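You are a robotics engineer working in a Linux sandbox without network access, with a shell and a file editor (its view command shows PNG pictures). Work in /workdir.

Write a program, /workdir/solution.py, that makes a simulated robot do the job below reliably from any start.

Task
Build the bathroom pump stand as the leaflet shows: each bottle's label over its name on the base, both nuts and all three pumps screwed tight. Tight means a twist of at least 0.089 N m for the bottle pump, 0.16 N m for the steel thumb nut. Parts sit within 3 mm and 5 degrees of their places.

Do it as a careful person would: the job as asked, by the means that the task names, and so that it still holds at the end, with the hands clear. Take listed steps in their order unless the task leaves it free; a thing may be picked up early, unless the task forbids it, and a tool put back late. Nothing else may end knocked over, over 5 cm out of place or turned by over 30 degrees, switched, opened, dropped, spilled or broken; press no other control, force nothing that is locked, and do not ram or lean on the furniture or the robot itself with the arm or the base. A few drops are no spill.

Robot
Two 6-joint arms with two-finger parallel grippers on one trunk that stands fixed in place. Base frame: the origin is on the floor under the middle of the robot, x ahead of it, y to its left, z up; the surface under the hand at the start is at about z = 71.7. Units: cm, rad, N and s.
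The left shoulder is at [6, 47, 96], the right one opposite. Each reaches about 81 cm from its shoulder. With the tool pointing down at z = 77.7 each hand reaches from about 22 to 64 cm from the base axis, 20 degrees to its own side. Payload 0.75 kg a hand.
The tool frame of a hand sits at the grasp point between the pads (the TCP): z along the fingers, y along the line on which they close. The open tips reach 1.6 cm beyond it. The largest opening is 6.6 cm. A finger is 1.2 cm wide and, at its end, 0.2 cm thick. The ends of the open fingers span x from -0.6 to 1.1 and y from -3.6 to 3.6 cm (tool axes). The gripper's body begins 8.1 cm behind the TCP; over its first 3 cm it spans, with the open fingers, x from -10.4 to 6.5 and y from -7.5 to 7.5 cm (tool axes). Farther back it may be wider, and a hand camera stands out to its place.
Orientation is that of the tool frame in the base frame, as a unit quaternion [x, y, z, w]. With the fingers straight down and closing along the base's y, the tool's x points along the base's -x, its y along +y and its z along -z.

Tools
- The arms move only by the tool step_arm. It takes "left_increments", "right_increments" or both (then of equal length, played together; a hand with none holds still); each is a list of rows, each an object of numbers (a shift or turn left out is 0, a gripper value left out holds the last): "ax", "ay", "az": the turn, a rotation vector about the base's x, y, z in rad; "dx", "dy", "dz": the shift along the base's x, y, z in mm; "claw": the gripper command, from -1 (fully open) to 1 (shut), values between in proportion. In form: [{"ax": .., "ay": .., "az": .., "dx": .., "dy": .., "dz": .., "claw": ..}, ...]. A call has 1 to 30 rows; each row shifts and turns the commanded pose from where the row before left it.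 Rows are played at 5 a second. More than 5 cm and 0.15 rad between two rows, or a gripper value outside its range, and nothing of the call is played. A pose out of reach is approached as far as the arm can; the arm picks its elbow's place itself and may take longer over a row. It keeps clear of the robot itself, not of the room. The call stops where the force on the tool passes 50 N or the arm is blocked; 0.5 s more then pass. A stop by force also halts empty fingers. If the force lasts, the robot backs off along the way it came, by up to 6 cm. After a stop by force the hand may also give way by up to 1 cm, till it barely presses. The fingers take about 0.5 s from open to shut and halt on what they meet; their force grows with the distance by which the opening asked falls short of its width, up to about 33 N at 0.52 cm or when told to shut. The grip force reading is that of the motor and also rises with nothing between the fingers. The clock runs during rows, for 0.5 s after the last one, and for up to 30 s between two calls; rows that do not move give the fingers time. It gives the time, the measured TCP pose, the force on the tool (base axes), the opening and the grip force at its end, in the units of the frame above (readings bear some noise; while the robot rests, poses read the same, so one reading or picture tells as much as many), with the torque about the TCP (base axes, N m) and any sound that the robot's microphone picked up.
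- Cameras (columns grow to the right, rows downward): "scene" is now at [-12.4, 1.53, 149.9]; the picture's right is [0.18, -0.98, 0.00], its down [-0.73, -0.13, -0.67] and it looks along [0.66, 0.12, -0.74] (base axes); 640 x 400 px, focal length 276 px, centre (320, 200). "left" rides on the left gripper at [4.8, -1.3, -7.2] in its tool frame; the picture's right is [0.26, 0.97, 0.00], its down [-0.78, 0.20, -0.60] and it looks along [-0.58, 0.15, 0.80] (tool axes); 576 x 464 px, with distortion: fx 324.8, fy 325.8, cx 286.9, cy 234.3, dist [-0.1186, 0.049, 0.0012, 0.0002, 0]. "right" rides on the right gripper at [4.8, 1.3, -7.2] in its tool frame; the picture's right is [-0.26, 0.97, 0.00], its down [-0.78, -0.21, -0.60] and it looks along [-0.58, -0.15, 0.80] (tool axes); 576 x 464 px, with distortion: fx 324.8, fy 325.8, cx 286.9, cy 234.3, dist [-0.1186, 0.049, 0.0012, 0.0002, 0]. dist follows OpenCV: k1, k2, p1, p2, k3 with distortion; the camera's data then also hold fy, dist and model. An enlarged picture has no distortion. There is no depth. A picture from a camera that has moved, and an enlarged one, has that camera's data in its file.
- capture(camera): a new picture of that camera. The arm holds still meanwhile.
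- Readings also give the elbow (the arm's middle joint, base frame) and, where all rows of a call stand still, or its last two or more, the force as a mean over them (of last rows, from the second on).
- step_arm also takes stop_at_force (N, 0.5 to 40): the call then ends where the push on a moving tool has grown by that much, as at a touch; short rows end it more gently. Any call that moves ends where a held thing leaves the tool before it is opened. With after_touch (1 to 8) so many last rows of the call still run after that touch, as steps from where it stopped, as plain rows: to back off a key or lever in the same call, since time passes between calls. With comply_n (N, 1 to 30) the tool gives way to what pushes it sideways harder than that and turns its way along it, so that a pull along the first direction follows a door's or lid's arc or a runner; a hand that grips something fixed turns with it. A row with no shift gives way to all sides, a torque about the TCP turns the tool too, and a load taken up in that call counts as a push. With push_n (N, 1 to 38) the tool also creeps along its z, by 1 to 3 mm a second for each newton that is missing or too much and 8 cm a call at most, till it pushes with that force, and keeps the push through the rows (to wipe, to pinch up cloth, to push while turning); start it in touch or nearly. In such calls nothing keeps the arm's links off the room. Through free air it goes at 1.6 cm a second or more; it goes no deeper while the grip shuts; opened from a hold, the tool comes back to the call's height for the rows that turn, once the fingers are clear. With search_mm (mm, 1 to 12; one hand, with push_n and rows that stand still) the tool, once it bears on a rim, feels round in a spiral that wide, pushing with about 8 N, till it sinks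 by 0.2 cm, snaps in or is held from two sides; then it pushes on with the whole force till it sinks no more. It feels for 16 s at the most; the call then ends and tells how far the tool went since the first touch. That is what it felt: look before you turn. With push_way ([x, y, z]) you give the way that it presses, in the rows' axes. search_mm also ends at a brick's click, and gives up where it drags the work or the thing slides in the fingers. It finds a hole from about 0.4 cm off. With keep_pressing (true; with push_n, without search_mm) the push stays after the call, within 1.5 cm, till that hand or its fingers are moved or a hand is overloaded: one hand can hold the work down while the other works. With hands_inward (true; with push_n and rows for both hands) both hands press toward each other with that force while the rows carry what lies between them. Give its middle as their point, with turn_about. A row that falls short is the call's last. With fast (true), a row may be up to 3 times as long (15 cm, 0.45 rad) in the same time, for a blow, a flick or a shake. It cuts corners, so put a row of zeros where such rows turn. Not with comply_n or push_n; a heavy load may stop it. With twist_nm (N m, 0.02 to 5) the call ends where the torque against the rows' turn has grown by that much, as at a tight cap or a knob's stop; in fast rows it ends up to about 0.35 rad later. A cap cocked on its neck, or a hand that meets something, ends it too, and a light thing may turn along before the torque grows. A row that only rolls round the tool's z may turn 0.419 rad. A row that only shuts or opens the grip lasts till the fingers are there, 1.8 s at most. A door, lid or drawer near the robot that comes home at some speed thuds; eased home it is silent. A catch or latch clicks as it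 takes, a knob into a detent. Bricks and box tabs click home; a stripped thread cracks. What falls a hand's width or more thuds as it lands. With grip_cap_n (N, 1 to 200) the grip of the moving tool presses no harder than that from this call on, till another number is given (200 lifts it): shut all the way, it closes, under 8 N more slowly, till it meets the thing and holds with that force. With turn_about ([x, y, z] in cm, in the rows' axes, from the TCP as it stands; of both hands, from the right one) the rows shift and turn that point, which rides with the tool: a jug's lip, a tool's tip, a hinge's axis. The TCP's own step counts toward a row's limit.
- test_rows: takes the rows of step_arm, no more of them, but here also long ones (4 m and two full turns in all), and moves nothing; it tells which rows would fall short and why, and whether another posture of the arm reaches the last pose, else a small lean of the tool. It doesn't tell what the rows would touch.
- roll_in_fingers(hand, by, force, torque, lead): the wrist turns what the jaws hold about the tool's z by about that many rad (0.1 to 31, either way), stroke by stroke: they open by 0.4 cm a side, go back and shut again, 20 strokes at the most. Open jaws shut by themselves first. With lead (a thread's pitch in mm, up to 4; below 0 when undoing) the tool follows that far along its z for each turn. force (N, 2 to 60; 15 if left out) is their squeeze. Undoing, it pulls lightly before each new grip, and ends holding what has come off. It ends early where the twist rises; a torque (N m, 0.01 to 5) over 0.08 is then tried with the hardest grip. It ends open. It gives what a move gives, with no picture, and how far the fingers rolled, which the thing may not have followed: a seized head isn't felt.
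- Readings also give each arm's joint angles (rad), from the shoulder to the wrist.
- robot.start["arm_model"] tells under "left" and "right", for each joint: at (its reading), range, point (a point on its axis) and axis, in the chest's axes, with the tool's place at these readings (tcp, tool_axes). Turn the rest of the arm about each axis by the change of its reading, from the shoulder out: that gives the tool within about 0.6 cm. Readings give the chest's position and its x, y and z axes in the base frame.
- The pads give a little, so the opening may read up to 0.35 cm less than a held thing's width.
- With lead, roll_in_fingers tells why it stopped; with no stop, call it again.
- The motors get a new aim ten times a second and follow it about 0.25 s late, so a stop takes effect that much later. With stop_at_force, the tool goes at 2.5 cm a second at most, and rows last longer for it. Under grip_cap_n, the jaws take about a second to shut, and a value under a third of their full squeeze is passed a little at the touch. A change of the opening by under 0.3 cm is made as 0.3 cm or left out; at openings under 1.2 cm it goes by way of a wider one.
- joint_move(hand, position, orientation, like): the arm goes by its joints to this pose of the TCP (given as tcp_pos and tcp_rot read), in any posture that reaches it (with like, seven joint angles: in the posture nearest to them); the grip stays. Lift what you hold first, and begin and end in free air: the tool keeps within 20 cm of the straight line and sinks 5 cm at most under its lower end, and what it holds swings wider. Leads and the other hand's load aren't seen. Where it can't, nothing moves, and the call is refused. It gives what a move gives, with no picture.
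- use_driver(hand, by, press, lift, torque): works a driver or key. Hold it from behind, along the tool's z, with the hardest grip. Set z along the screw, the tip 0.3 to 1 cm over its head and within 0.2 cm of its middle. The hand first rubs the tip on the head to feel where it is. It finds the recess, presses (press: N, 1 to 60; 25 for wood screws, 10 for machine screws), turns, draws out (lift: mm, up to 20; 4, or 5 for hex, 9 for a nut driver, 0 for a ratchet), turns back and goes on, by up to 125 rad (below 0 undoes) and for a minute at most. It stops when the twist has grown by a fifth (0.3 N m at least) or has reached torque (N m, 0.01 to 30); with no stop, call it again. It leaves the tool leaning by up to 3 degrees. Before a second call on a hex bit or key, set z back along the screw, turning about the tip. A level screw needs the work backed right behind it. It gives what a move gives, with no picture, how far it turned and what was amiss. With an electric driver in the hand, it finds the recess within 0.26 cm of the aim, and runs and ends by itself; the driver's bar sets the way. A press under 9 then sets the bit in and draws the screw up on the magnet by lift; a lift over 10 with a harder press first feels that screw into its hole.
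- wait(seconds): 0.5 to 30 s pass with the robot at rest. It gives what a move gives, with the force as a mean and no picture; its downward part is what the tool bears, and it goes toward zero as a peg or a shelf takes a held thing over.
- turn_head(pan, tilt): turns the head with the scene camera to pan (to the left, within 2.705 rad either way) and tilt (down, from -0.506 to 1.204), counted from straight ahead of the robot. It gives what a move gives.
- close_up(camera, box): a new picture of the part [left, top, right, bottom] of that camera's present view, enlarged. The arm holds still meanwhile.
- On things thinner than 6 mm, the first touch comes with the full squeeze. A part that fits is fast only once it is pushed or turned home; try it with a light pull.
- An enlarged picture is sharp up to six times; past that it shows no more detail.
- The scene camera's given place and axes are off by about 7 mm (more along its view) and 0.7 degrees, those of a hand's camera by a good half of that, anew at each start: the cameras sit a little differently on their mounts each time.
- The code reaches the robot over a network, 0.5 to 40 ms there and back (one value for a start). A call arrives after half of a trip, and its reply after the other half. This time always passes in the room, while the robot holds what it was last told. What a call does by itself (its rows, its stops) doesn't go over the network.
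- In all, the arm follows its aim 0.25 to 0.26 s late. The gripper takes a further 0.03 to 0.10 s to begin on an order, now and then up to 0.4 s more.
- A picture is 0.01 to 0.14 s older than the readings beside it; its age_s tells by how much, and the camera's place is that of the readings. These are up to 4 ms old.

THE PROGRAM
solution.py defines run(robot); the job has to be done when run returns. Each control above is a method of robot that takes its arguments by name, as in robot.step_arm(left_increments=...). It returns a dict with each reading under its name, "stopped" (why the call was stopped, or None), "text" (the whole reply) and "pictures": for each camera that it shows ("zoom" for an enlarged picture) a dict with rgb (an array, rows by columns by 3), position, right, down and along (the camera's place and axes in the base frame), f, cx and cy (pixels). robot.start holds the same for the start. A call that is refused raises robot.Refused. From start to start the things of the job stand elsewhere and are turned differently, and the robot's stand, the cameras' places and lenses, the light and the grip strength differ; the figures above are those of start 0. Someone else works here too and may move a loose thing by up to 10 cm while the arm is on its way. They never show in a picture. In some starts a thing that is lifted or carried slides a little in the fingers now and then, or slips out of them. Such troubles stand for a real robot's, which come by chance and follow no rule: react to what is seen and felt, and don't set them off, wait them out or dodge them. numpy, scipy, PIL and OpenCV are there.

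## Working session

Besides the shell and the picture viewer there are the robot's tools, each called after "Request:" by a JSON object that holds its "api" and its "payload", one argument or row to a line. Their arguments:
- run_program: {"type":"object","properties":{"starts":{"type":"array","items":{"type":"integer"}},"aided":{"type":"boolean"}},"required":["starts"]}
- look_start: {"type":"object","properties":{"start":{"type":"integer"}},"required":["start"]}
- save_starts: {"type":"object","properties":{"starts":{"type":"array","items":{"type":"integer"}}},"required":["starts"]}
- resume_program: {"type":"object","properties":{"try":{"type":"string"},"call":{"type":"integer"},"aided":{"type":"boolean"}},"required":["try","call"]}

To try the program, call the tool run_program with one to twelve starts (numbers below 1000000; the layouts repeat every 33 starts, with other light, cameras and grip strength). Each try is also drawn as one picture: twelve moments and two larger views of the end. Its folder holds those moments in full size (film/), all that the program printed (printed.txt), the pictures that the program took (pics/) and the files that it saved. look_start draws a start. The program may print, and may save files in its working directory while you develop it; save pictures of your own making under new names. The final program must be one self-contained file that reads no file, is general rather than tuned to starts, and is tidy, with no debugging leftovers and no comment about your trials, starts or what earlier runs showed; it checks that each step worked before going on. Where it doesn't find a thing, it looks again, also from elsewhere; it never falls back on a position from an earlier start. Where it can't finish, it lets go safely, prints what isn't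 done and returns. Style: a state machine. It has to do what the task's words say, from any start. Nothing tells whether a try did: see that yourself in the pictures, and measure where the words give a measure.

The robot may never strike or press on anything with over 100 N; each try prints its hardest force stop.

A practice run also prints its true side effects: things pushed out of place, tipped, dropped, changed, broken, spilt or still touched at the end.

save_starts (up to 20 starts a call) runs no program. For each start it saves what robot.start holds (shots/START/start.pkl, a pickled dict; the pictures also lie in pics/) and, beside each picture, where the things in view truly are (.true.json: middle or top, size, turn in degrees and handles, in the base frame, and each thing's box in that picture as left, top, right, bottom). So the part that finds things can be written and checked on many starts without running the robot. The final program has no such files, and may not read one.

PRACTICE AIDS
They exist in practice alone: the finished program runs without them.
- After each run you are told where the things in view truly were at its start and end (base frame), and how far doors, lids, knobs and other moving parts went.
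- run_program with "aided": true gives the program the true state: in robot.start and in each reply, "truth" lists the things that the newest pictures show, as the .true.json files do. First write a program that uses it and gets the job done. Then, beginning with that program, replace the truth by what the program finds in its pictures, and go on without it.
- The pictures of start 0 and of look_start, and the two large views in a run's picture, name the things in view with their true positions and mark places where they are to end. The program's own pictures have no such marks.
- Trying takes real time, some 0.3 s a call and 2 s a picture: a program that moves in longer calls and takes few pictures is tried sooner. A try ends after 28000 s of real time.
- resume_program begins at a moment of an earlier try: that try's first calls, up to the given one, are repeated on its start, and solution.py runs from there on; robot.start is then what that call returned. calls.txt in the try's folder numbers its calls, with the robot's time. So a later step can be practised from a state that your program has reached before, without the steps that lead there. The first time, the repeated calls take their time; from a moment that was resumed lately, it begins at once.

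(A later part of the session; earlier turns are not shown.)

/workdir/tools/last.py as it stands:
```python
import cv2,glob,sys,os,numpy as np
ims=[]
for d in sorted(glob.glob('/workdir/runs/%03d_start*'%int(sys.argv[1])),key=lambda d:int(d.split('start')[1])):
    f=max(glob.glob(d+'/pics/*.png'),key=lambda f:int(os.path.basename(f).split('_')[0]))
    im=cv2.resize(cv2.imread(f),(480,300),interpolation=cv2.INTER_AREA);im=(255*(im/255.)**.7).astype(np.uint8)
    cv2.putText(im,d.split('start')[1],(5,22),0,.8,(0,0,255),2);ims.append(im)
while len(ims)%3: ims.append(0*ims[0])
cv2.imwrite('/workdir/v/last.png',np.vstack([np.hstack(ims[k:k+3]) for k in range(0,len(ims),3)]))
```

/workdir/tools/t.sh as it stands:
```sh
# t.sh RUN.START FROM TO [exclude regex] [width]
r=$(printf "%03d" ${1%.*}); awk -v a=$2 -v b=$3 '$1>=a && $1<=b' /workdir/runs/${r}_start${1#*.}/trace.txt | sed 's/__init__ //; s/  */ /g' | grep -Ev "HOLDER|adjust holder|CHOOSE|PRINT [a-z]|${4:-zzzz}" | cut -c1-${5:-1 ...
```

```bash
cd /workdir && nproc && ls -ld --time-style=full-iso runs/07[6-9]* runs/08* | awk '{print $7, $9}' | cut -c1-8,19- | tail -75; ls runs/081* -d | head -1 | xargs ls -l --time-style=full-iso
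```

```text
2
11:41:23 runs/076_start522
11:41:59 runs/076_start523
11:47:58 runs/076_start524
11:40:00 runs/076_start525
11:39:11 runs/076_start526
11:40:32 runs/076_start527
11:43:33 runs/076_start528
11:41:56 runs/076_start529
11:37:44 runs/076_start530
11:39:58 runs/076_start531
11:40:05 runs/076_start532
11:36:51 runs/076_start533
12:16:54 runs/077_start524
12:15:44 runs/077_start557
12:16:53 runs/077_start590
12:14:48 runs/077_start623
13:12:28 runs/078_start508
13:08:30 runs/078_start532
13:05:38 runs/078_start534
13:07:18 runs/078_start535
13:08:00 runs/078_start536
13:07:59 runs/078_start541
13:08:44 runs/078_start553
13:09:14 runs/078_start554
13:07:18 runs/078_start565
13:00:05 runs/078_start574
13:05:53 runs/078_start656
12:54:41 runs/078_start689
14:55:35 runs/079_start701
14:56:33 runs/079_start702
14:52:23 runs/079_start703
14:56:36 runs/079_start704
14:54:26 runs/079_start705
14:58:27 runs/079_start706
14:58:14 runs/079_start707
14:56:12 runs/079_start708
14:56:37 runs/079_start709
14:58:26 runs/079_start710
14:57:13 runs/079_start711
14:51:40 runs/079_start712
16:00:56 runs/080_start706
16:00:50 runs/080_start707
16:00:10 runs/080_start709
15:57:25 runs/080_start725
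15:59:58 runs/080_start727
15:59:55 runs/080_start730
15:57:20 runs/080_start732
16:00:17 runs/080_start739
16:01:55 runs/080_start742
16:02:38 runs/080_start744
16:02:30 runs/080_start747
16:01:29 runs/080_start775
16:43:17 runs/081_start709
16:40:43 runs/081_start727
16:45:39 runs/081_start741
16:40:10 runs/081_start746
16:42:43 runs/081_start760
16:41:05 runs/081_start765
16:30:56 runs/081_start774
16:39:39 runs/081_start793
16:39:40 runs/081_start798
16:42:20 runs/081_start808
16:43:14 runs/081_start841
16:43:23 runs/081_start874
total 31856
-rw-r--r-- 1 agent agent    27209 1970-01-01 00:00:00.000000000 +0000 calls.txt
drwxr-xr-x 2 agent agent     4096 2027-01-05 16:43:17.616010437 +0000 film
-rw-r--r-- 1 agent agent  1676995 1970-01-01 00:00:00.000000000 +0000 film.png
-rw-r--r-- 1 agent agent  6871933 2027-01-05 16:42:37.004008496 +0000 log.pkl
drwxr-xr-x 2 agent agent    32768 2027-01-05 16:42:35.772955261 +0000 pics
-rw-r--r-- 1 agent agent       71 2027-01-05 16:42:37.016008496 +0000 printed.txt
-rw-r--r-- 1 agent agent 23631225 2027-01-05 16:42:37.016008496 +0000 snaps.pkl
-rw-r--r-- 1 agent agent   177392 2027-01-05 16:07:04.171160941 +0000 solution.py
-rw-r--r-- 1 agent agent   179155 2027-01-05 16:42:36.962826244 +0000 trace.txt
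```

```bash
cd /workdir && for r in 070 071 072 073 074 075 076 077 078 079 080 081; do n=$(ls -d runs/${r}_* | wc -l); s=$(stat -c %Y runs/${r}_*/solution.py | sort -n | head -1); e=$(stat -c %Y runs/${r}_* | sort -n | tail -1); f=$(stat -c %Y runs/${r}_* | sort -n | head -1); echo "$r n=$n first=$(( (f-s)/60 )) last=$(( (e-s)/60 )) traced=$(ls runs/${r}_*/trace.txt 2>/dev/null | wc -l)"; done
```

```text
070 n=12 first=24 last=30 traced=12
071 n=12 first=27 last=34 traced=0
072 n=12 first=20 last=29 traced=12
073 n=1 first=18 last=18 traced=1
074 n=12 first=26 last=33 traced=0
075 n=12 first=26 last=35 traced=12
076 n=12 first=27 last=38 traced=0
077 n=4 first=23 last=25 traced=4
078 n=12 first=14 last=32 traced=12
079 n=12 first=25 last=32 traced=0
080 n=12 first=28 last=34 traced=12
081 n=12 first=23 last=38 traced=12
```

Request:
{"api": "run_program", "payload": {
  "starts": [912,913,914,915,916,917],
  "aided": false
}}

```text
start 912: the program ran to its end; ended at 1312 s after 1185 calls; force stops 0; side effects: none; picture: runs/082_start912/film.png
truly, at the start (base frame, cm): pump stand base middle [40.9, 5.5, 78.3], turned 99.0 degrees; square shampoo bottle middle [31.6, 4.6, 78.1], turned -97.0 degrees; square conditioner bottle middle [36.2, 26.3, 78.1], turned -107.0 degrees; square body wash bottle middle [45.0, 34.9, 78.1], turned 56.0 degrees; collar plate middle [50.2, 8.8, 73.2], turned -76.0 degrees; bottle pump middle [66.5, -36.6, 72.8], turned 111.0 degrees; bottle pump middle [45.7, -23.6, 72.8], turned -174.0 degrees; bottle pump middle [40.9, -33.0, 72.7], turned -96.0 degrees; steel thumb nut middle [44.4, -33.0, 72.1], turned -74.0 degrees; steel thumb nut middle [46.1, -24.5, 72.1], turned 18.0 degrees; wooden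 pump holder middle [60.0, -22.4, 76.8], turned -87.0 degrees; wooden plate rest middle [50.2, 8.8, 72.2], turned -76.0 degrees
truly, at the end (base frame, cm): pump stand base middle [40.0, 4.8, 78.3], turned 94.0 degrees; square shampoo bottle middle [40.4, -1.4, 78.9], turned 92.0 degrees; square conditioner bottle middle [40.0, 4.8, 78.9], turned 92.0 degrees; square body wash bottle middle [39.6, 11.0, 78.9], turned 92.0 degrees; collar plate middle [40.1, 4.8, 83.7], turned 94.0 degrees; bottle pump middle [41.1, -1.3, 81.6], turned 95.0 degrees; bottle pump middle [40.3, 11.1, 81.6], turned 95.0 degrees; bottle pump middle [40.7, 4.9, 81.6], turned 94.0 degrees; steel thumb nut middle [39.3, 16.3, 84.6], turned 3.0 degrees; steel thumb nut middle [40.7, -6.7, 84.6], turned 102.0 degrees
release: the arm has no straight way to its aim
The pump stand is built.

start 913: the program ran to its end; ended at 1337 s after 1247 calls; force stops 0; side effects: none; picture: runs/082_start913/film.png
truly, at the start (base frame, cm): pump stand base middle [34.1, 3.4, 79.0], turned 85.0 degrees; square shampoo bottle middle [44.1, 38.4, 78.8], turned 13.0 degrees; square conditioner bottle middle [25.5, 20.3, 78.8], turned -109.0 degrees; square body wash bottle middle [33.7, 40.7, 78.8], turned 44.0 degrees; collar plate middle [51.7, -2.0, 73.9], turned -75.0 degrees; bottle pump middle [57.7, -18.3, 73.4], turned -63.0 degrees; bottle pump middle [52.1, -29.4, 73.4], turned 27.0 degrees; bottle pump middle [53.2, -42.9, 73.6], turned -57.0 degrees; steel thumb nut middle [45.1, -14.0, 72.8], turned 147.0 degrees; steel thumb nut middle [37.0, -36.3, 72.8], turned 171.0 degrees; wooden pump holder middle [59.1, -31.9, 83.3], turned 105.0 degrees; wooden plate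 rest middle [51.7, -2.0, 72.9], turned -75.0 degrees; pump stand leaflet middle [68.4, 18.9, 85.4], turned -64.0 degrees
truly, at the end (base frame, cm): pump stand base middle [33.6, 3.7, 79.0], turned 83.0 degrees; square shampoo bottle middle [32.9, -2.4, 79.6], turned 82.0 degrees; square conditioner bottle middle [33.6, 3.7, 79.6], turned 82.0 degrees; square body wash bottle middle [34.3, 9.9, 79.6], turned 82.0 degrees; collar plate middle [33.7, 3.7, 84.4], turned -97.0 degrees; bottle pump middle [35.0, 9.8, 82.3], turned 83.0 degrees; bottle pump middle [34.3, 3.6, 82.3], turned 81.0 degrees; bottle pump middle [33.5, -2.5, 82.3], turned 83.0 degrees; steel thumb nut middle [32.2, -7.7, 85.3], turned -135.0 degrees; steel thumb nut middle [34.9, 15.2, 85.3], turned 30.0 degrees
examine: the nut isn't where it was thought
The pump stand is built.

start 914: the program ran to its end; ended at 1288 s after 1163 calls; force stops 0; side effects: none; picture: runs/082_start914/film.png
truly, at the start (base frame, cm): pump stand base middle [37.1, -2.3, 78.9], turned 105.0 degrees; square shampoo bottle middle [39.7, 26.6, 78.7], turned -78.0 degrees; square conditioner bottle middle [28.7, 19.7, 78.7], turned -159.0 degrees; square body wash bottle middle [47.8, 21.8, 78.7], turned 71.0 degrees; collar plate middle [53.4, 3.4, 73.8], turned -83.0 degrees; bottle pump middle [39.9, -28.1, 73.3], turned -137.0 degrees; bottle pump middle [29.7, -29.3, 73.3], turned 82.0 degrees; bottle pump middle [65.5, -41.7, 73.3], turned -28.0 degrees; steel thumb nut middle [60.3, -12.2, 72.7], turned -17.0 degrees; steel thumb nut middle [36.6, -34.5, 72.7], turned -102.0 degrees; wooden pump holder middle [57.4, -31.6, 77.4], turned -72.0 degrees; wooden plate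 rest middle [53.4, 3.4, 72.8], turned -83.0 degrees; pump stand leaflet middle [73.1, 0.9, 85.3], turned -85.0 degrees
truly, at the end (base frame, cm): pump stand base middle [37.0, -2.2, 78.9], turned 105.0 degrees; square shampoo bottle middle [38.6, -8.2, 79.5], turned 103.0 degrees; square conditioner bottle middle [37.0, -2.2, 79.5], turned 103.0 degrees; square body wash bottle middle [35.4, 3.8, 79.5], turned 103.0 degrees; collar plate middle [36.9, -2.4, 84.3], turned -75.0 degrees; bottle pump middle [36.1, 3.9, 82.2], turned 104.0 degrees; bottle pump middle [37.7, -2.1, 82.2], turned 104.0 degrees; bottle pump middle [39.2, -8.1, 82.2], turned 105.0 degrees; steel thumb nut middle [34.1, 8.9, 85.2], turned -5.0 degrees; steel thumb nut middle [39.9, -13.4, 85.2], turned -5.0 degrees
examine: the pump isn't where it was thought
examine: the pump isn't where it was thought
examine: the pump isn't where it was thought
The pump stand is built.

start 915: the program ran to its end; ended at 1181 s after 1151 calls; force stops 0; side effects: none; picture: runs/082_start915/film.png
truly, at the start (base frame, cm): pump stand base middle [35.7, 10.4, 79.9], turned -73.0 degrees; square shampoo bottle middle [55.4, 23.8, 79.7], turned 19.0 degrees; square conditioner bottle middle [33.3, 29.8, 79.7], turned 44.0 degrees; square body wash bottle middle [58.2, 42.4, 79.7], turned 40.0 degrees; collar plate middle [51.3, 1.7, 74.8], turned -107.0 degrees; bottle pump middle [33.9, -15.4, 74.5], turned 49.0 degrees; bottle pump middle [31.0, -35.7, 74.5], turned -174.0 degrees; bottle pump middle [38.5, -45.6, 74.5], turned -61.0 degrees; steel thumb nut middle [41.1, -15.7, 73.7], turned 30.0 degrees; steel thumb nut middle [27.3, -12.0, 73.7], turned -84.0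 degrees; wooden plate rest middle [51.3, 1.7, 73.8], turned -107.0 degrees; wooden pump holder middle [45.9, -34.9, 78.4], turned -91.0 degrees
truly, at the end (base frame, cm): pump stand base middle [35.4, 10.1, 79.9], turned -74.0 degrees; square shampoo bottle middle [33.6, 16.1, 80.5], turned -75.0 degrees; square conditioner bottle middle [35.4, 10.1, 80.5], turned -75.0 degrees; square body wash bottle middle [37.1, 4.2, 80.5], turned -75.0 degrees; collar plate middle [35.3, 10.2, 85.3], turned -74.0 degrees; bottle pump middle [32.9, 15.8, 83.2], turned -72.0 degrees; bottle pump middle [34.7, 9.9, 83.2], turned -73.0 degrees; bottle pump middle [36.5, 4.0, 83.2], turned -74.0 degrees; steel thumb nut middle [38.6, -0.9, 86.2], turned -54.0 degrees; steel thumb nut middle [32.1, 21.1, 86.2], turned -170.0 degrees
The pump stand is built.

start 916: the program ran to its end; ended at 1338 s after 1254 calls; force stops 0; side effects: none; picture: runs/082_start916/film.png
truly, at the start (base frame, cm): pump stand base middle [37.8, 7.1, 78.0], turned -134.0 degrees; square shampoo bottle middle [59.0, 44.1, 77.8], turned 131.0 degrees; square conditioner bottle middle [51.2, 33.1, 77.8], turned -170.0 degrees; square body wash bottle middle [40.6, 35.9, 77.8], turned -2.0 degrees; collar plate middle [56.9, 8.8, 72.9], turned -89.0 degrees; bottle pump middle [51.3, -8.5, 72.4], turned -94.0 degrees; bottle pump middle [59.0, -41.2, 72.4], turned -21.0 degrees; bottle pump middle [65.3, -29.9, 72.4], turned -22.0 degrees; steel thumb nut middle [33.2, -31.7, 71.8], turned 163.0 degrees; steel thumb nut middle [42.3, -41.3, 71.8], turned -52.0 degrees; wooden plate rest middle [56.9, 8.8, 71.9], turned -89.0 degrees; pump stand leaflet middle [72.7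, 5.3, 84.4], turned -91.0 degrees; wooden pump holder middle [54.3, -25.6, 76.5], turned -91.0 degrees
truly, at the end (base frame, cm): pump stand base middle [36.4, 4.7, 78.0], turned -139.0 degrees; square shampoo bottle middle [41.1, 8.7, 78.6], turned -140.0 degrees; square conditioner bottle middle [36.4, 4.7, 78.6], turned -141.0 degrees; square body wash bottle middle [31.7, 0.6, 78.6], turned -141.0 degrees; collar plate middle [36.5, 4.7, 83.4], turned 41.0 degrees; bottle pump middle [40.6, 9.2, 81.3], turned -137.0 degrees; bottle pump middle [35.9, 5.2, 81.3], turned -138.0 degrees; bottle pump middle [31.2, 1.1, 81.3], turned -139.0 degrees; steel thumb nut middle [27.6, -2.8, 84.3], turned 8.0 degrees; steel thumb nut middle [45.1, 12.2, 84.3], turned 81.0 degrees
grasp: the nut isn't where it was
grasp: the pump isn't where it was
The pump stand is built.

start 917: the program ran to its end; ended at 1227 s after 1118 calls; force stops 0; side effects: none; picture: runs/082_start917/film.png
truly, at the start (base frame, cm): pump stand base middle [30.2, -13.6, 78.5], turned 78.0 degrees; square shampoo bottle middle [41.8, 41.2, 78.3], turned 152.0 degrees; square conditioner bottle middle [50.1, 28.1, 78.3], turned 175.0 degrees; square body wash bottle middle [59.4, 43.1, 78.3], turned -119.0 degrees; collar plate middle [40.1, -15.7, 73.5], turned -95.0 degrees; bottle pump middle [29.0, -32.8, 73.1], turned 35.0 degrees; bottle pump middle [38.7, -34.6, 73.1], turned -136.0 degrees; bottle pump middle [45.6, -43.5, 72.9], turned -1.0 degrees; steel thumb nut middle [42.0, 5.4, 72.3], turned -151.0 degrees; steel thumb nut middle [45.8, -38.4, 72.3], turned 87.0 degrees; wooden plate rest middle [40.1, -15.7, 72.4], turned -95.0 degrees;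 pump stand leaflet middle [60.5, -17.3, 84.9], turned -95.0 degrees; wooden pump holder middle [37.1, -47.5, 77.0], turned -95.0 degrees
truly, at the end (base frame, cm): pump stand base middle [30.0, -13.6, 78.5], turned 79.0 degrees; square shampoo bottle middle [28.8, -19.7, 79.1], turned 77.0 degrees; square conditioner bottle middle [30.0, -13.6, 79.1], turned 77.0 degrees; square body wash bottle middle [31.2, -7.6, 79.1], turned 77.0 degrees; collar plate middle [30.0, -13.5, 83.9], turned 79.0 degrees; bottle pump middle [29.4, -19.9, 81.8], turned 78.0 degrees; bottle pump middle [31.9, -7.7, 81.8], turned 80.0 degrees; bottle pump middle [30.7, -13.8, 81.8], turned 79.0 degrees; steel thumb nut middle [32.2, -2.4, 84.9], turned -99.0 degrees; steel thumb nut middle [27.7, -24.9, 84.9], turned 143.0 degrees; wooden pump holder middle [37.1, -47.5, 77.0], turned -95.0 degrees
The pump stand is built.
```

```bash
cd /workdir && python3 tools/last.py 082
```

```text
(no output)
```

View /workdir/v/last.png

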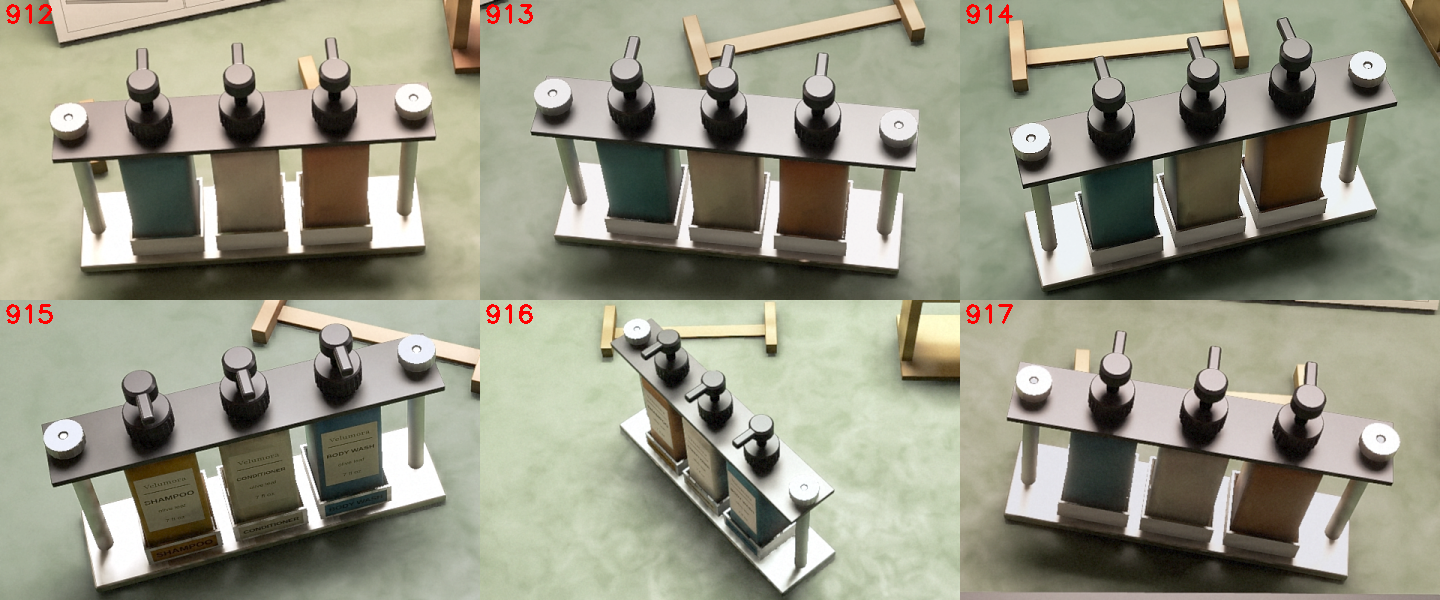

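```bash
cd /workdir && sh tools/t.sh 81.774 1 75 "" 220 | head -150; cat dev/rp.py | head -60
```

```text
 4 6 CALIBRATE -
 10 6 fit<_fit_base> BASE q0.69 n386 d[0.39 -0.01 -0.69|-0.0 -0.5 -0.4] 
 10 6 fit<_fit_base> BASE q0.69 n386 d[-0.59 -0.47 1.23|-0.0 -0.5 -0.4] 
 10 6 fit<_fit_base> BASE q0.69 n386 d[1.36 0.45 -2.60|-0.0 -0.5 -0.4] 
 10 6 fit<_fit_base> BASE q0.30 n378 d[-0.77 -0.26 1.00|1.7 -1.0 3.6] 
 10 6 fit<_fit_base> BASE q0.29 n388 d[0.66 0.50 -0.15|2.8 -1.8 1.9] 
 10 6 fit<_fit_base> BASE q0.32 n373 d[-0.32 -0.02 0.58|2.9 -1.1 5.8] 
 10 6 fit<_fit_base> BASE q0.36 n361 d[1.43 0.67 -1.11|-1.0 0.6 0.7] 
 10 6 fit<_fit_base> BASE q0.35 n361 d[-0.10 -0.03 0.15|-1.1 0.7 0.7] 
 10 6 fit<_fit_base> BASE q0.33 n356 d[0.93 0.31 -0.68|-2.0 2.3 -2.3] 
 10 6 find leaflet(63,33) holder(50,-13) base(27,18) body(36,64) conditioner(45,51) shampoo(37,35) plate? nut0? nut1? pump0? pump1? pump2? cpu8
 11 6 fit<_fit_base> BASE q0.80 n333 d[-0.00 -0.01 -0.01|-0.1 -0.5 0.0] 
 11 6 fit<_fit_base> BASE q0.80 n333 d[-0.20 -0.21 -0.01|-0.1 -0.5 0.0] 
 11 6 fit<_fit_base> BASE q0.80 n333 d[-1.18 -0.67 1.91|-0.1 -0.5 0.0] 
 11 6 fit<_fit_base> BASE q0.80 n333 d[0.78 0.25 -1.92|-0.1 -0.5 0.0] 
 11 6 fit<_fit_base> BASE q0.36 n297 d[0.54 0.17 -0.07|-0.0 -0.8 -2.3] 
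 11 6 fit<_fit_base> BASE q0.38 n298 d[-0.33 -0.25 1.73|-0.0 -0.8 -2.3] 
 11 6 fit<_fit_base> BASE q0.37 n297 d[1.46 0.62 -1.84|0.1 -1.2 -2.5] 
 11 6 fit<_fit_base> BASE q0.28 n392 d[-0.22 -0.08 0.09|-0.3 0.5 -1.0] 
 11 6 fit<_fit_base> BASE q0.28 n392 d[-1.03 -0.52 1.55|-0.4 1.1 -1.0] 
 11 6 fit<_fit_base> BASE q0.29 n390 d[0.53 0.31 -1.59|-0.3 0.4 -0.3] 
 13 18 fit<_fit_base> BASE q0.20 n349 d[-0.01 -0.33 -0.87|-0.5 -2.3 2.1] 
 13 18 fit<_fit_base> BASE q0.80 n375 d[-0.28 0.14 0.17|0.8 4.1 0.7] 
 13 18 fit<_fit_base> BASE q0.79 n375 d[-0.12 1.13 2.13|0.8 4.1 0.7] 
 13 18 fit<_fit_base> BASE q0.79 n375 d[-0.43 -0.84 -1.79|0.8 4.1 0.7] 
 13 18 fit<_fit_base> BASE q0.30 n383 d[0.26 -0.34 -0.83|-0.4 -2.6 0.6] 
 13 18 fit<_fit_base> BASE q0.22 n388 d[0.17 -0.19 0.23|-1.6 -1.0 0.2] 
 13 18 fit<_fit_base> BASE q0.28 n355 d[0.03 -0.29 -0.81|0.9 -0.8 -0.1] 
 13 18 fit<_fit_base> BASE q0.24 n313 d[-0.27 -0.10 -0.72|-4.4 1.3 -0.7] 
 13 18 fit<_fit_base> BASE q0.23 n317 d[0.13 -0.08 -0.02|-7.8 -2.5 0.5] 
 13 18 fit<_fit_base> BASE q0.27 n312 d[-0.18 -0.47 -0.80|-8.7 -1.4 1.1] 
 15 20 fit<_fit_base> BASE q0.79 n353 d[-0.35 -0.37 0.19|-0.3 -0.0 -0.1] 
 15 20 fit<_fit_base> BASE q0.79 n353 d[-0.15 -0.17 0.21|-0.3 -0.0 -0.1] 
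 15 20 fit<_fit_base> BASE q0.79 n353 d[-0.31 0.28 2.35|-0.3 -0.0 -0.1] 
 15 20 fit<_fit_base> BASE q0.79 n353 d[0.01 -0.63 -1.94|-0.3 -0.0 -0.1] 
 15 20 fit<_fit_base> BASE q0.33 n291 d[-0.06 -0.32 -0.19|-0.6 -4.4 4.2] 
 15 20 fit<_fit_base> BASE q0.29 n292 d[-0.24 -0.05 -0.16|1.9 -2.4 2.3] 
 15 20 fit<_fit_base> BASE q0.53 n290 d[-0.42 -0.63 -2.15|1.8 -3.5 6.8] 
 15 20 fit<_fit_base> BASE q0.45 n386 d[0.20 -0.25 0.28|-0.1 -1.4 -0.0] 
 15 20 fit<_fit_base> BASE q0.40 n401 d[-0.30 0.62 2.38|2.2 1.2 -0.3] 
 15 20 fit<_fit_base> BASE q0.38 n387 d[0.71 -1.11 -1.82|-2.4 -4.2 0.2] 
 17 23 fit<_fit_base> BASE q0.78 n418 d[0.09 0.25 0.00|0.3 0.1 -0.2] 
 17 23 fit<_fit_base> BASE q0.78 n418 d[-0.11 0.05 -0.09|0.3 0.1 -0.2] 
 17 23 fit<_fit_base> BASE q0.78 n418 d[-0.55 0.06 2.06|0.3 0.1 -0.2] 
 17 23 fit<_fit_base> BASE q0.78 n418 d[0.33 0.03 -2.24|0.3 0.1 -0.2] 
 17 23 fit<_fit_base> BASE q0.34 n329 d[-0.10 -0.03 -1.36|0.5 3.4 0.4] 
 17 23 fit<_fit_base> BASE q0.27 n346 d[0.25 0.08 -2.12|2.8 1.7 0.5] 
 17 23 fit<_fit_base> BASE q0.44 n319 d[-0.15 0.04 -2.12|1.0 0.3 -0.0] 
 17 23 fit<_fit_base> BASE q0.23 n413 d[-0.40 -0.05 -0.32|0.7 3.4 0.5] 
 17 23 fit<_fit_base> BASE q0.28 n417 d[0.44 -0.37 -1.53|-2.9 -2.7 -1.2] 
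 17 23 fit<_fit_base> BASE q0.31 n415 d[0.06 -0.49 -1.31|-2.1 0.7 -0.5] 
 19 27 fit<_fit_base> BASE q0.83 n423 d[-0.04 -0.10 0.02|-0.3 -0.2 0.0] 
 19 27 fit<_fit_base> BASE q0.83 n423 d[-0.24 -0.30 0.07|-0.3 -0.2 0.0] 
 19 27 fit<_fit_base> BASE q0.41 n425 d[-0.26 0.08 0.05|1.9 0.6 0.6] 
 19 27 fit<_fit_base> BASE q0.82 n423 d[0.01 0.12 -2.08|-0.3 -0.2 0.0] 
 19 27 fit<_fit_base> BASE q0.30 n386 d[0.12 0.09 0.29|1.4 0.1 1.1] 
 19 27 fit<_fit_base> BASE q0.19 n423 d[0.26 0.30 0.47|1.2 -1.6 -0.4] 
 19 27 fit<_fit_base> BASE q0.30 n384 d[0.31 0.37 -1.71|1.6 0.1 1.2] 
 19 27 fit<_fit_base> BASE q0.49 n325 d[0.07 0.03 0.12|0.2 -1.1 -1.8] 
 19 27 fit<_fit_base> BASE q0.48 n324 d[-0.39 -0.08 2.22|0.9 -0.3 -1.6] 
 19 27 fit<_fit_base> BASE q0.38 n323 d[0.61 0.11 -1.91|-3.3 -5.8 -2.7] 
 21 29 fit<_fit_base> BASE q0.74 n397 d[0.16 -0.03 -0.10|0.2 -0.4 0.2] 
 21 29 fit<_fit_base> BASE q0.74 n397 d[-0.04 0.17 -0.01|0.2 -0.4 -1.5] 
 21 29 fit<_fit_base> BASE q0.74 n397 d[0.88 0.66 1.92|0.2 -0.4 -1.5] 
 21 29 fit<_fit_base> BASE q0.39 n395 d[-0.10 -0.23 -0.91|-0.4 -2.1 -0.0] 
 21 29 fit<_fit_base> BASE q0.31 n389 d[-0.23 -0.20 -0.25|-0.0 -1.4 -0.9] 
 21 29 fit<_fit_base> BASE q0.25 n403 d[0.08 0.24 0.37|-0.1 1.3 -0.8] 
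 21 29 fit<_fit_base> BASE q0.25 n344 d[-0.06 -0.23 -0.15|-0.3 -3.7 1.7] 
 21 29 fit<_fit_base> BASE q0.29 n355 d[-0.18 -0.21 0.12|-0.4 0.0 0.3] 
 21 29 fit<_fit_base> BASE q0.21 n394 d[-0.03 0.18 0.44|-0.7 0.3 -0.7] 
 21 29 fit<_fit_base> BASE q0.18 n336 d[-0.39 0.38 0.35|1.9 2.2 -1.5] 
 23 32 fit<_fit_base> BASE q0.77 n424 d[0.02 -0.04 0.04|-0.1 -0.1 -0.1] 
 23 32 fit<_fit_base> BASE q0.77 n424 d[-0.18 0.16 -0.09|-0.1 -0.1 -0.1] 
 23 32 fit<_fit_base> BASE q0.77 n424 d[0.36 -0.70 1.86|-0.1 -0.1 -0.1] 
 23 32 fit<_fit_base> BASE q0.77 n424 d[-0.71 1.03 -2.03|-0.1 -0.1 -0.1] 
 23 32 fit<_fit_base> BASE q0.40 n427 d[0.07 -0.27 0.15|-0.1 0.8 -0.1] 
 23 32 fit<_fit_base> BASE q0.35 n428 d[-0.06 0.41 -0.84|0.6 0.4 0.4] 
 23 32 fit<_fit_base> BASE q0.41 n428 d[-0.46 0.59 -1.69|0.9 1.6 -0.0] 
 23 32 fit<_fit_base> BASE q0.54 n315 d[0.09 -0.28 -0.16|0.6 -0.7 -1.7] 
 23 32 fit<_fit_base> BASE q0.53 n315 d[0.44 -0.93 1.89|0.7 -0.8 -1.7] 
 23 32 fit<_fit_base> BASE q0.35 n323 d[-0.66 0.82 -1.99|4.6 3.0 -0.9] 
 25 36 fit<_fit_base> BASE q0.72 n399 d[-0.03 0.04 0.02|0.1 0.0 -0.1] 
 25 36 fit<_fit_base> BASE q0.72 n399 d[-0.23 -0.16 -0.13|0.1 0.0 -0.1] 
 25 36 fit<_fit_base> BASE q0.72 n399 d[0.20 -0.47 2.01|0.1 0.0 -0.1] 
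 25 36 fit<_fit_base> BASE q0.72 n399 d[-0.66 0.15 -2.26|0.1 0.0 -0.1] 
 25 36 fit<_fit_base> BASE q0.24 n433 d[-0.28 0.06 -0.13|-1.0 1.9 2.1] 
 25 36 fit<_fit_base> BASE q0.17 n433 d[-0.26 -0.27 -0.72|-1.9 1.2 1.1] 
 25 36 fit<_fit_base> BASE q0.27 n414 d[-0.35 0.01 -1.61|-3.9 -0.7 2.8] 
 25 36 fit<_fit_base> BASE q0.28 n384 d[0.02 0.43 -0.72|-2.1 -1.8 2.4] 
 25 36 fit<_fit_base> BASE q0.25 n393 d[-0.07 0.21 0.40|1.4 1.3 0.4] 
 25 36 fit<_fit_base> BASE q0.30 n376 d[0.13 0.37 -0.60|-1.8 -1.8 3.2] 
 27 38 fit<_fit_base> BASE q0.65 n363 d[0.06 -0.01 -0.17|0.4 -0.5 0.2] 
 27 38 fit<_fit_base> BASE q0.65 n363 d[-0.54 -0.21 -0.26|0.4 -0.5 1.9] 
 27 38 fit<_fit_base> BASE q0.55 n369 d[0.45 0.45 1.19|-1.2 1.2 2.1] 
 27 38 fit<_fit_base> BASE q0.33 n356 d[0.59 0.59 0.77|0.2 -0.6 2.0] 
 27 38 fit<_fit_base> BASE q0.30 n350 d[0.90 0.48 0.77|0.3 0.5 -1.7] 
 27 38 fit<_fit_base> BASE q0.25 n353 d[-0.43 -0.60 -0.68|-0.3 0.7 -1.4] 
 27 38 fit<_fit_base> BASE q0.32 n351 d[-0.22 -0.32 -0.67|1.2 -1.0 -2.1] 
 27 38 fit<_fit_base> BASE q0.26 n350 d[0.25 0.47 0.73|-0.0 0.1 3.8] 
 27 38 fit<_fit_base> BASE q0.25 n352 d[0.18 0.46 0.07|4.5 -2.7 -3.7] 
 27 38 fit<_fit_base> BASE q0.27 n354 d[-0.25 -0.05 -0.32|-0.0 -0.5 -1.3] 
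 27 38 update [0.9 1.4 0.6 2. 1.9 0.7 1.1 3.7] 
 30 45 fit<_fit_base> BASE q0.37 n330 d[0.21 0.53 -0.44|1.3 -0.2 -0.1] 
 30 45 fit<_fit_base> BASE q0.80 n339 d[-0.09 0.19 -0.52|0.0 2.1 1.8] 
 30 45 fit<_fit_base> BASE q0.80 n339 d[-0.61 -1.13 1.16|0.0 2.1 1.9] 
 30 45 fit<_fit_base> BASE q0.80 n338 d[0.42 1.51 -2.20|0.0 2.1 1.9] 
 30 45 fit<_fit_base> BASE q0.26 n328 d[0.16 0.60 -0.65|0.3 2.0 2.0] 
 30 45 fit<_fit_base> BASE q0.37 n330 d[-0.58 -1.02 1.09|1.3 -0.1 -1.9] 
 30 45 fit<_fit_base> BASE q0.35 n321 d[0.58 1.67 -2.14|1.7 0.3 -1.4] 
 30 45 fit<_fit_base> BASE q0.22 n348 d[0.74 0.71 -0.42|6.1 -6.5 2.6] 
 30 45 fit<_fit_base> BASE q0.15 n340 d[0.01 -0.00 0.52|0.6 -0.0 -3.4] 
 30 45 fit<_fit_base> BASE q0.18 n337 d[0.38 0.48 -0.58|-0.4 -0.7 0.6] 
 32 48 fit<_fit_base> BASE q0.81 n398 d[-0.07 -0.59 -0.37|-1.0 -0.0 -0.3] 
 32 48 fit<_fit_base> BASE q0.81 n398 d[-0.27 0.41 -0.52|-1.0 -0.0 -0.3] 
 32 48 fit<_fit_base> BASE q0.80 n398 d[-0.23 -0.57 1.45|-1.0 -0.0 -0.3] 
 32 48 fit<_fit_base> BASE q0.37 n396 d[-0.37 0.54 -1.27|-1.0 5.3 1.0] 
 32 48 fit<_fit_base> BASE q0.28 n403 d[0.14 0.81 -0.59|0.8 0.5 1.2] 
 32 48 fit<_fit_base> BASE q0.20 n404 d[-0.06 0.58 -0.01|1.4 0.0 0.2] 
 32 48 fit<_fit_base> BASE q0.20 n394 d[0.26 -0.23 0.12|-0.4 -1.0 -1.0] 
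 32 48 fit<_fit_base> BASE q0.15 n414 d[0.12 0.74 -0.60|2.7 -0.8 1.4] 
 32 48 fit<_fit_base> BASE q0.22 n412 d[0.31 0.26 -0.18|0.8 -2.2 1.3] 
 32 48 fit<_fit_base> BASE q0.22 n411 d[0.05 0.25 -0.34|0.4 -0.8 1.0] 
 34 51 fit<_fit_base> BASE q0.70 n363 d[-0.01 -0.29 -0.27|-0.6 0.2 -0.0] 
 34 51 fit<_fit_base> BASE q0.70 n363 d[-0.21 -0.09 -0.38|-0.6 0.2 1.7] 
 34 51 fit<_fit_base> BASE q0.70 n363 d[-0.77 -1.44 1.26|-0.6 0.2 1.7] 
 34 51 fit<_fit_base> BASE q0.69 n363 d[0.35 1.27 -2.02|-0.6 0.2 1.7] 
 34 51 fit<_fit_base> BASE q0.28 n372 d[0.22 1.04 -0.53|1.6 0.1 0.6] 
 34 51 fit<_fit_base> BASE q0.27 n379 d[-0.39 -0.38 1.17|0.9 0.2 -0.0] 
 34 51 fit<_fit_base> BASE q0.20 n328 d[0.40 0.29 -0.11|1.3 -1.9 -1.4] 
 34 51 fit<_fit_base> BASE q0.31 n341 d[-0.05 0.08 -0.31|1.1 -2.7 -0.2] 
 34 51 fit<_fit_base> BASE q0.31 n341 d[-0.68 -1.30 1.28|1.2 -2.8 -0.2] 
 34 51 fit<_fit_base> BASE q0.23 n267 d[-0.72 -1.64 1.50|-7.1 1.0 -3.5] 
 36 53 fit<_fit_base> BASE q0.76 n379 d[-0.03 -0.04 -0.09|-0.0 0.2 0.2] 
 36 53 fit<_fit_base> BASE q0.76 n378 d[0.17 -0.24 -0.13|-0.0 0.2 0.2] 
 36 53 fit<_fit_base> BASE q0.43 n399 d[-0.31 -0.88 1.50|-2.4 -0.5 -1.1] 
 36 53 fit<_fit_base> BASE q0.77 n379 d[0.62 0.68 -2.08|-0.0 0.2 0.2] 
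 36 53 fit<_fit_base> BASE q0.21 n338 d[0.40 0.46 -0.16|1.8 -3.7 -2.4] 
 36 53 fit<_fit_base> BASE q0.26 n368 d[0.81 0.56 -0.03|4.1 -5.7 -0.2] 
 36 53 fit<_fit_base> BASE q0.22 n330 d[0.14 0.59 -0.31|0.9 -2.9 -1.9] 
 36 53 fit<_fit_base> BASE q0.29 n372 d[0.14 -0.10 0.03|-0.7 -0.8 -0.9] 
 36 53 fit<_fit_base> BASE q0.17 n400 d[-0.21 -0.06 0.22|-0.2 1.3 0.7] 
 36 53 fit<_fit_base> BASE q0.19 n334 d[0.31 0.03 -0.15|1.0 -2.9 -2.4] 
 38 56 fit<_fit_base> BASE q0.82 n401 d[0.04 -0.02 -0.00|-0.0 -0.1 -0.1] 
 38 56 fit<_fit_base> BASE q0.82 n401 d[-0.16 0.18 0.00|-0.0 -0.1 -0.1] 
 38 56 fit<_fit_base> BASE q0.82 n401 d[-0.10 -0.81 1.96|-0.0 -0.1 -0.1] 
 38 56 fit<_fit_base> BASE q0.82 n401 d[-0.21 1.18 -1.96|-0.0 -0.1 -0.1] 
 38 56 fit<_fit_base> BASE q0.30 n420 d[0.46 -0.22 0.12|-1.8 -0.6 0.6] 
 38 56 fit<_fit_base> BASE q0.23 n417 d[0.66 -0.89 1.51|-2.0 -2.4 -1.5] 
 38 56 fit<_fit_base> BASE q0.28 n420 d[0.20 0.85 -2.00|-0.3 -0.3 0.1] 
 38 56 fit<_fit_base> BASE q0.35 n406 d[-0.14 0.53 -0.16|4.4 -0.3 -2.8] 
# offline replay helpers: job,name=at('028_start0',call); play(job,name,nstates)
exec(open('/workdir/dev/lib.py').read())
exec(compile(open('/workdir/dev/trace.py').read(),'/workdir/dev/trace.py','exec'))
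_ECHO[0]=True
def rundir(r): return glob.glob(f'/workdir/runs/{r}')[0] if '_start' in r else '/workdir/runs/%03d_start%s'%(int(r.split('.')[0]),r.split('.')[1])
def picture(run,n,name):
    return cv2.imread(f'{run}/pics/{n:03d}_{name}.png')[...,::-1].copy()
class Diverged(BaseException): pass
class Replay:
    class Refused(Exception): pass
    def __init__(s,run,n):
        s.run=run;s.start,L=pickle.load(open(run+'/log.pkl','rb'));s.all=L;s.L=[x for x in L if x[0]>n or (x[0]==n and isinstance(x[3],str))]
        s.picno={};k=0
        for x in L:
            if not isinstance(x[3],str) and x[3]['pictures']: k+=1;s.picno[x[0]]=k
    def reply(s,n):
        r=dict(next(x[3] for x in s.all if x[0]==n and not isinstance(x[3],str)));r['pictures']={k:dict(p,rgb=picture(s.run,PICNO(s,n),k)) for k,p in r['pictures'].items()};return r
    def __getattr__(s,name):
        def f(**kw):
            if not s.L or s.L[0][1]!=name: raise Diverged(name)
            n,_,k,r=s.L.pop(0)
            if isinstance(r,str): raise s.Refused(r)
            return s.reply(n)
        return f
def PICNO(s,n): return sorted({int(os.path.basename(f).split('_')[0]) for f in glob.glob(s.run+'/pics/*.png')}|{0})[s.picno[n]]
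def at(run,call):
    run=rundir(run);S=pickle.load(open(run+'/snaps.pkl','rb'))
    n,name,b=[x for x in S if x[0]<=call][-1] if isinstance(call,int) else [x for x in S if x[0]<=call[0] and x[1]==call[1]][-1]
    rec=_REC[0]=_Rec(Replay(run,n),n);job=_JOB[0]=_load(b,rec);return job,name
def play(job,name,count=1):
    try:
        for _ in range(count):
            try: name=getattr(job,name.lower())().name
            except Mishap: name='RECOVER'
    except Diverged as e: print('diverged',e)
    return name
FITS=[]
_hook(Fit,'__init__',lambda r,m,f,shape,guess,views,spread,reach=.5,others=(),*a,**k: FITS.append((f,shape,guess,views,others)))
def showfit(k,s=1,g=.7):
    f,shape,guess,views,others=FITS[k];ims=[]
    for v in views:
        im=gam(cv2.resize(np.clip(v.rgb[...,::-1],0,255).astype(np.uint8),None,fx=s,fy=s,interpolation=cv2.INTER_CUBIC),g);draw(v,shape,guess,im,s,(255,255,0),others);ims.append(draw(v,shape,f.pose,im,s,(255,0,255),others))
    return ims
def quiet(): _ECHO[0]=False;_G['_dump']=lambda j:0
Thing.caught=False;Thing.unexplored=1.0
def why(job,t,v=0):
    P,W=job.planner,job.world;G=grasps_of(t.kind.name);hands=list(itertools.product(P.arms,G));c=P.strains([t.pose],G,.8)[0];names={id(x.solid):x.name for x in W.things};names[id(W.deck)]='deck';names[id(W.rest)]='rest';C=collections.Counter();best=(-9,)
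    for k in np.flatnonzero(np.isfinite(c)):
        A,g=hands[k];T=t.pose@g.tool;q=A.inverse(T);op=g.width+.8;fl=min(W.table,t.solid.low[2])
        r=min([(p.gap(o,2)-m,n,names[id(o)]) for p,m,n in zip(A.parts(q,op),(0,.6,.8),'fpa') for o in W.solids()]+[(p.low[2]-m-fl,n,'table') for p,m,n in zip(A.parts(q,op),(0,.6,.8),'fpa')])
        if r[0]<TIGHT: k=r[1]+':'+r[2];best=max(best,(round(float(r[0]),2),)+r[1:])
        elif not P.way_out(A,T,op,W.solids(),fl): k='empty'
        elif not P.visit(A,t,g,t.pose): k='loaded'
        else: k='ok'
        C[k]+=1
        if v: print(A.side,g.width,g.tool[:3,3],T[:3,2],T[:3,0],k,round(r[0],2))
    return dict(C),best
Planner.mishaps=[]
```

```bash
cd /workdir && ls src; grep -n "def " src/g_*.py src/f_*.py | head -100
```

```text
a_geometry.py
b_parts.py
c_view.py
d_search.py
e_arm.py
f_world.py
g_plan.py
h_eyes.py
i_job.py
src/g_plan.py:23:def any_of(results):
src/g_plan.py:27:def pinches(point, width, depth, closings, leans, cost=0.0, pad=PAD_X, cant=0.0):
src/g_plan.py:35:def grasps_of(name):
src/g_plan.py:77:    def __init__(self, arms, world):
src/g_plan.py:80:    def room(self, arm, q, opening, obstacles, limit=FREE, load=None, floor=None):
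src/g_plan.py:92:    def _walk(self, arm, tool, offsets, opening, obstacles, floor, least, carried):
src/g_plan.py:107:    def way_out(self, arm, tool, opening, obstacles, floor, least=TIGHT, lift=0.0, carried=None):
src/g_plan.py:137:    def visit(self, arm, thing, grasp, where, slot=None, bold=False):
src/g_plan.py:161:    def strains(self, poses, grasps, lift, bold=False):
src/g_plan.py:177:    def _distrust(self, arm, tools):
src/g_plan.py:183:    def can_take(self, thing):
src/g_plan.py:190:    def blockers(self, thing):
src/g_plan.py:204:    def route(self, thing, bearer=None, aside=None, bold=False):
src/g_plan.py:234:    def awkwardness(self, where):
src/g_plan.py:247:    def slide(self):
src/g_plan.py:255:        def berth(move):
src/g_plan.py:258:        def is_free(move):
src/g_plan.py:274:    def escape(self, arm):
src/g_plan.py:290:    def travel(self, arm, goal, margin):
src/g_plan.py:297:        def roomy(q):
src/g_plan.py:310:        def open_between(a, b):
src/g_plan.py:322:    def stroke(self, thing, thread, turns, rise, skew):
src/g_plan.py:349:    def viewpoint(self, arm, points, distance, others, wish, margin=3.0):
src/g_plan.py:386:    def __init__(self, planner, thing, grasps, bold, poses, extra, lift, slots=None):
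src/g_plan.py:392:    def begin_in(self, bearer):
src/g_plan.py:396:    def try_visit(self, row, column):
src/g_plan.py:406:    def shun(self, where):
src/g_plan.py:412:def cheapest_visits(stages):
src/g_plan.py:427:def cheapest_chain(stages, links):
src/g_plan.py:449:def shortest_open_path(lengths, is_open):
src/f_world.py:17:def pump_lying(height, lean=0.0):
src/f_world.py:21:def nut_on_rim(lean=0.0):
src/f_world.py:25:def is_perched(slot):
src/f_world.py:37:    def __init__(self, name, shape, quality, distance, *rests, sketch=None, patterns=None):
src/f_world.py:41:    def spread(self, where):
src/f_world.py:76:    def __init__(self, kind, name=None):
src/f_world.py:81:    def lose(self):
src/f_world.py:85:    def doubt(self):
src/f_world.py:90:    def set_pose(self, where):
src/f_world.py:94:    def shape(self):
src/f_world.py:98:    def done(self):
src/f_world.py:103:    def __init__(self, shoulder_height):
src/f_world.py:117:    def shrunk(self, marks):
src/f_world.py:121:    def solids(self, *left_out):
src/f_world.py:127:    def mounted(self):
src/f_world.py:131:    def loose(self):
src/f_world.py:135:    def holder_away(self):
src/f_world.py:140:    def riders(self):
src/f_world.py:146:    def body(self, thing):
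src/f_world.py:153:    def move(self, thing, where):
src/f_world.py:161:    def mount(self, thing, slot):
src/f_world.py:166:    def supposing(self, moved=(), gone=(), finished=False):
src/f_world.py:181:    def stand(self):
src/f_world.py:186:    def slots(self, thing):
src/f_world.py:203:    def _crowding(self, thing, slot):
src/f_world.py:209:    def slot_at(self, thing, where):
src/f_world.py:225:    def on_stand(self, where):
src/f_world.py:230:    def spots(self, thing, origin, cramped):
src/f_world.py:235:        def same_side_up(lying, step):
```

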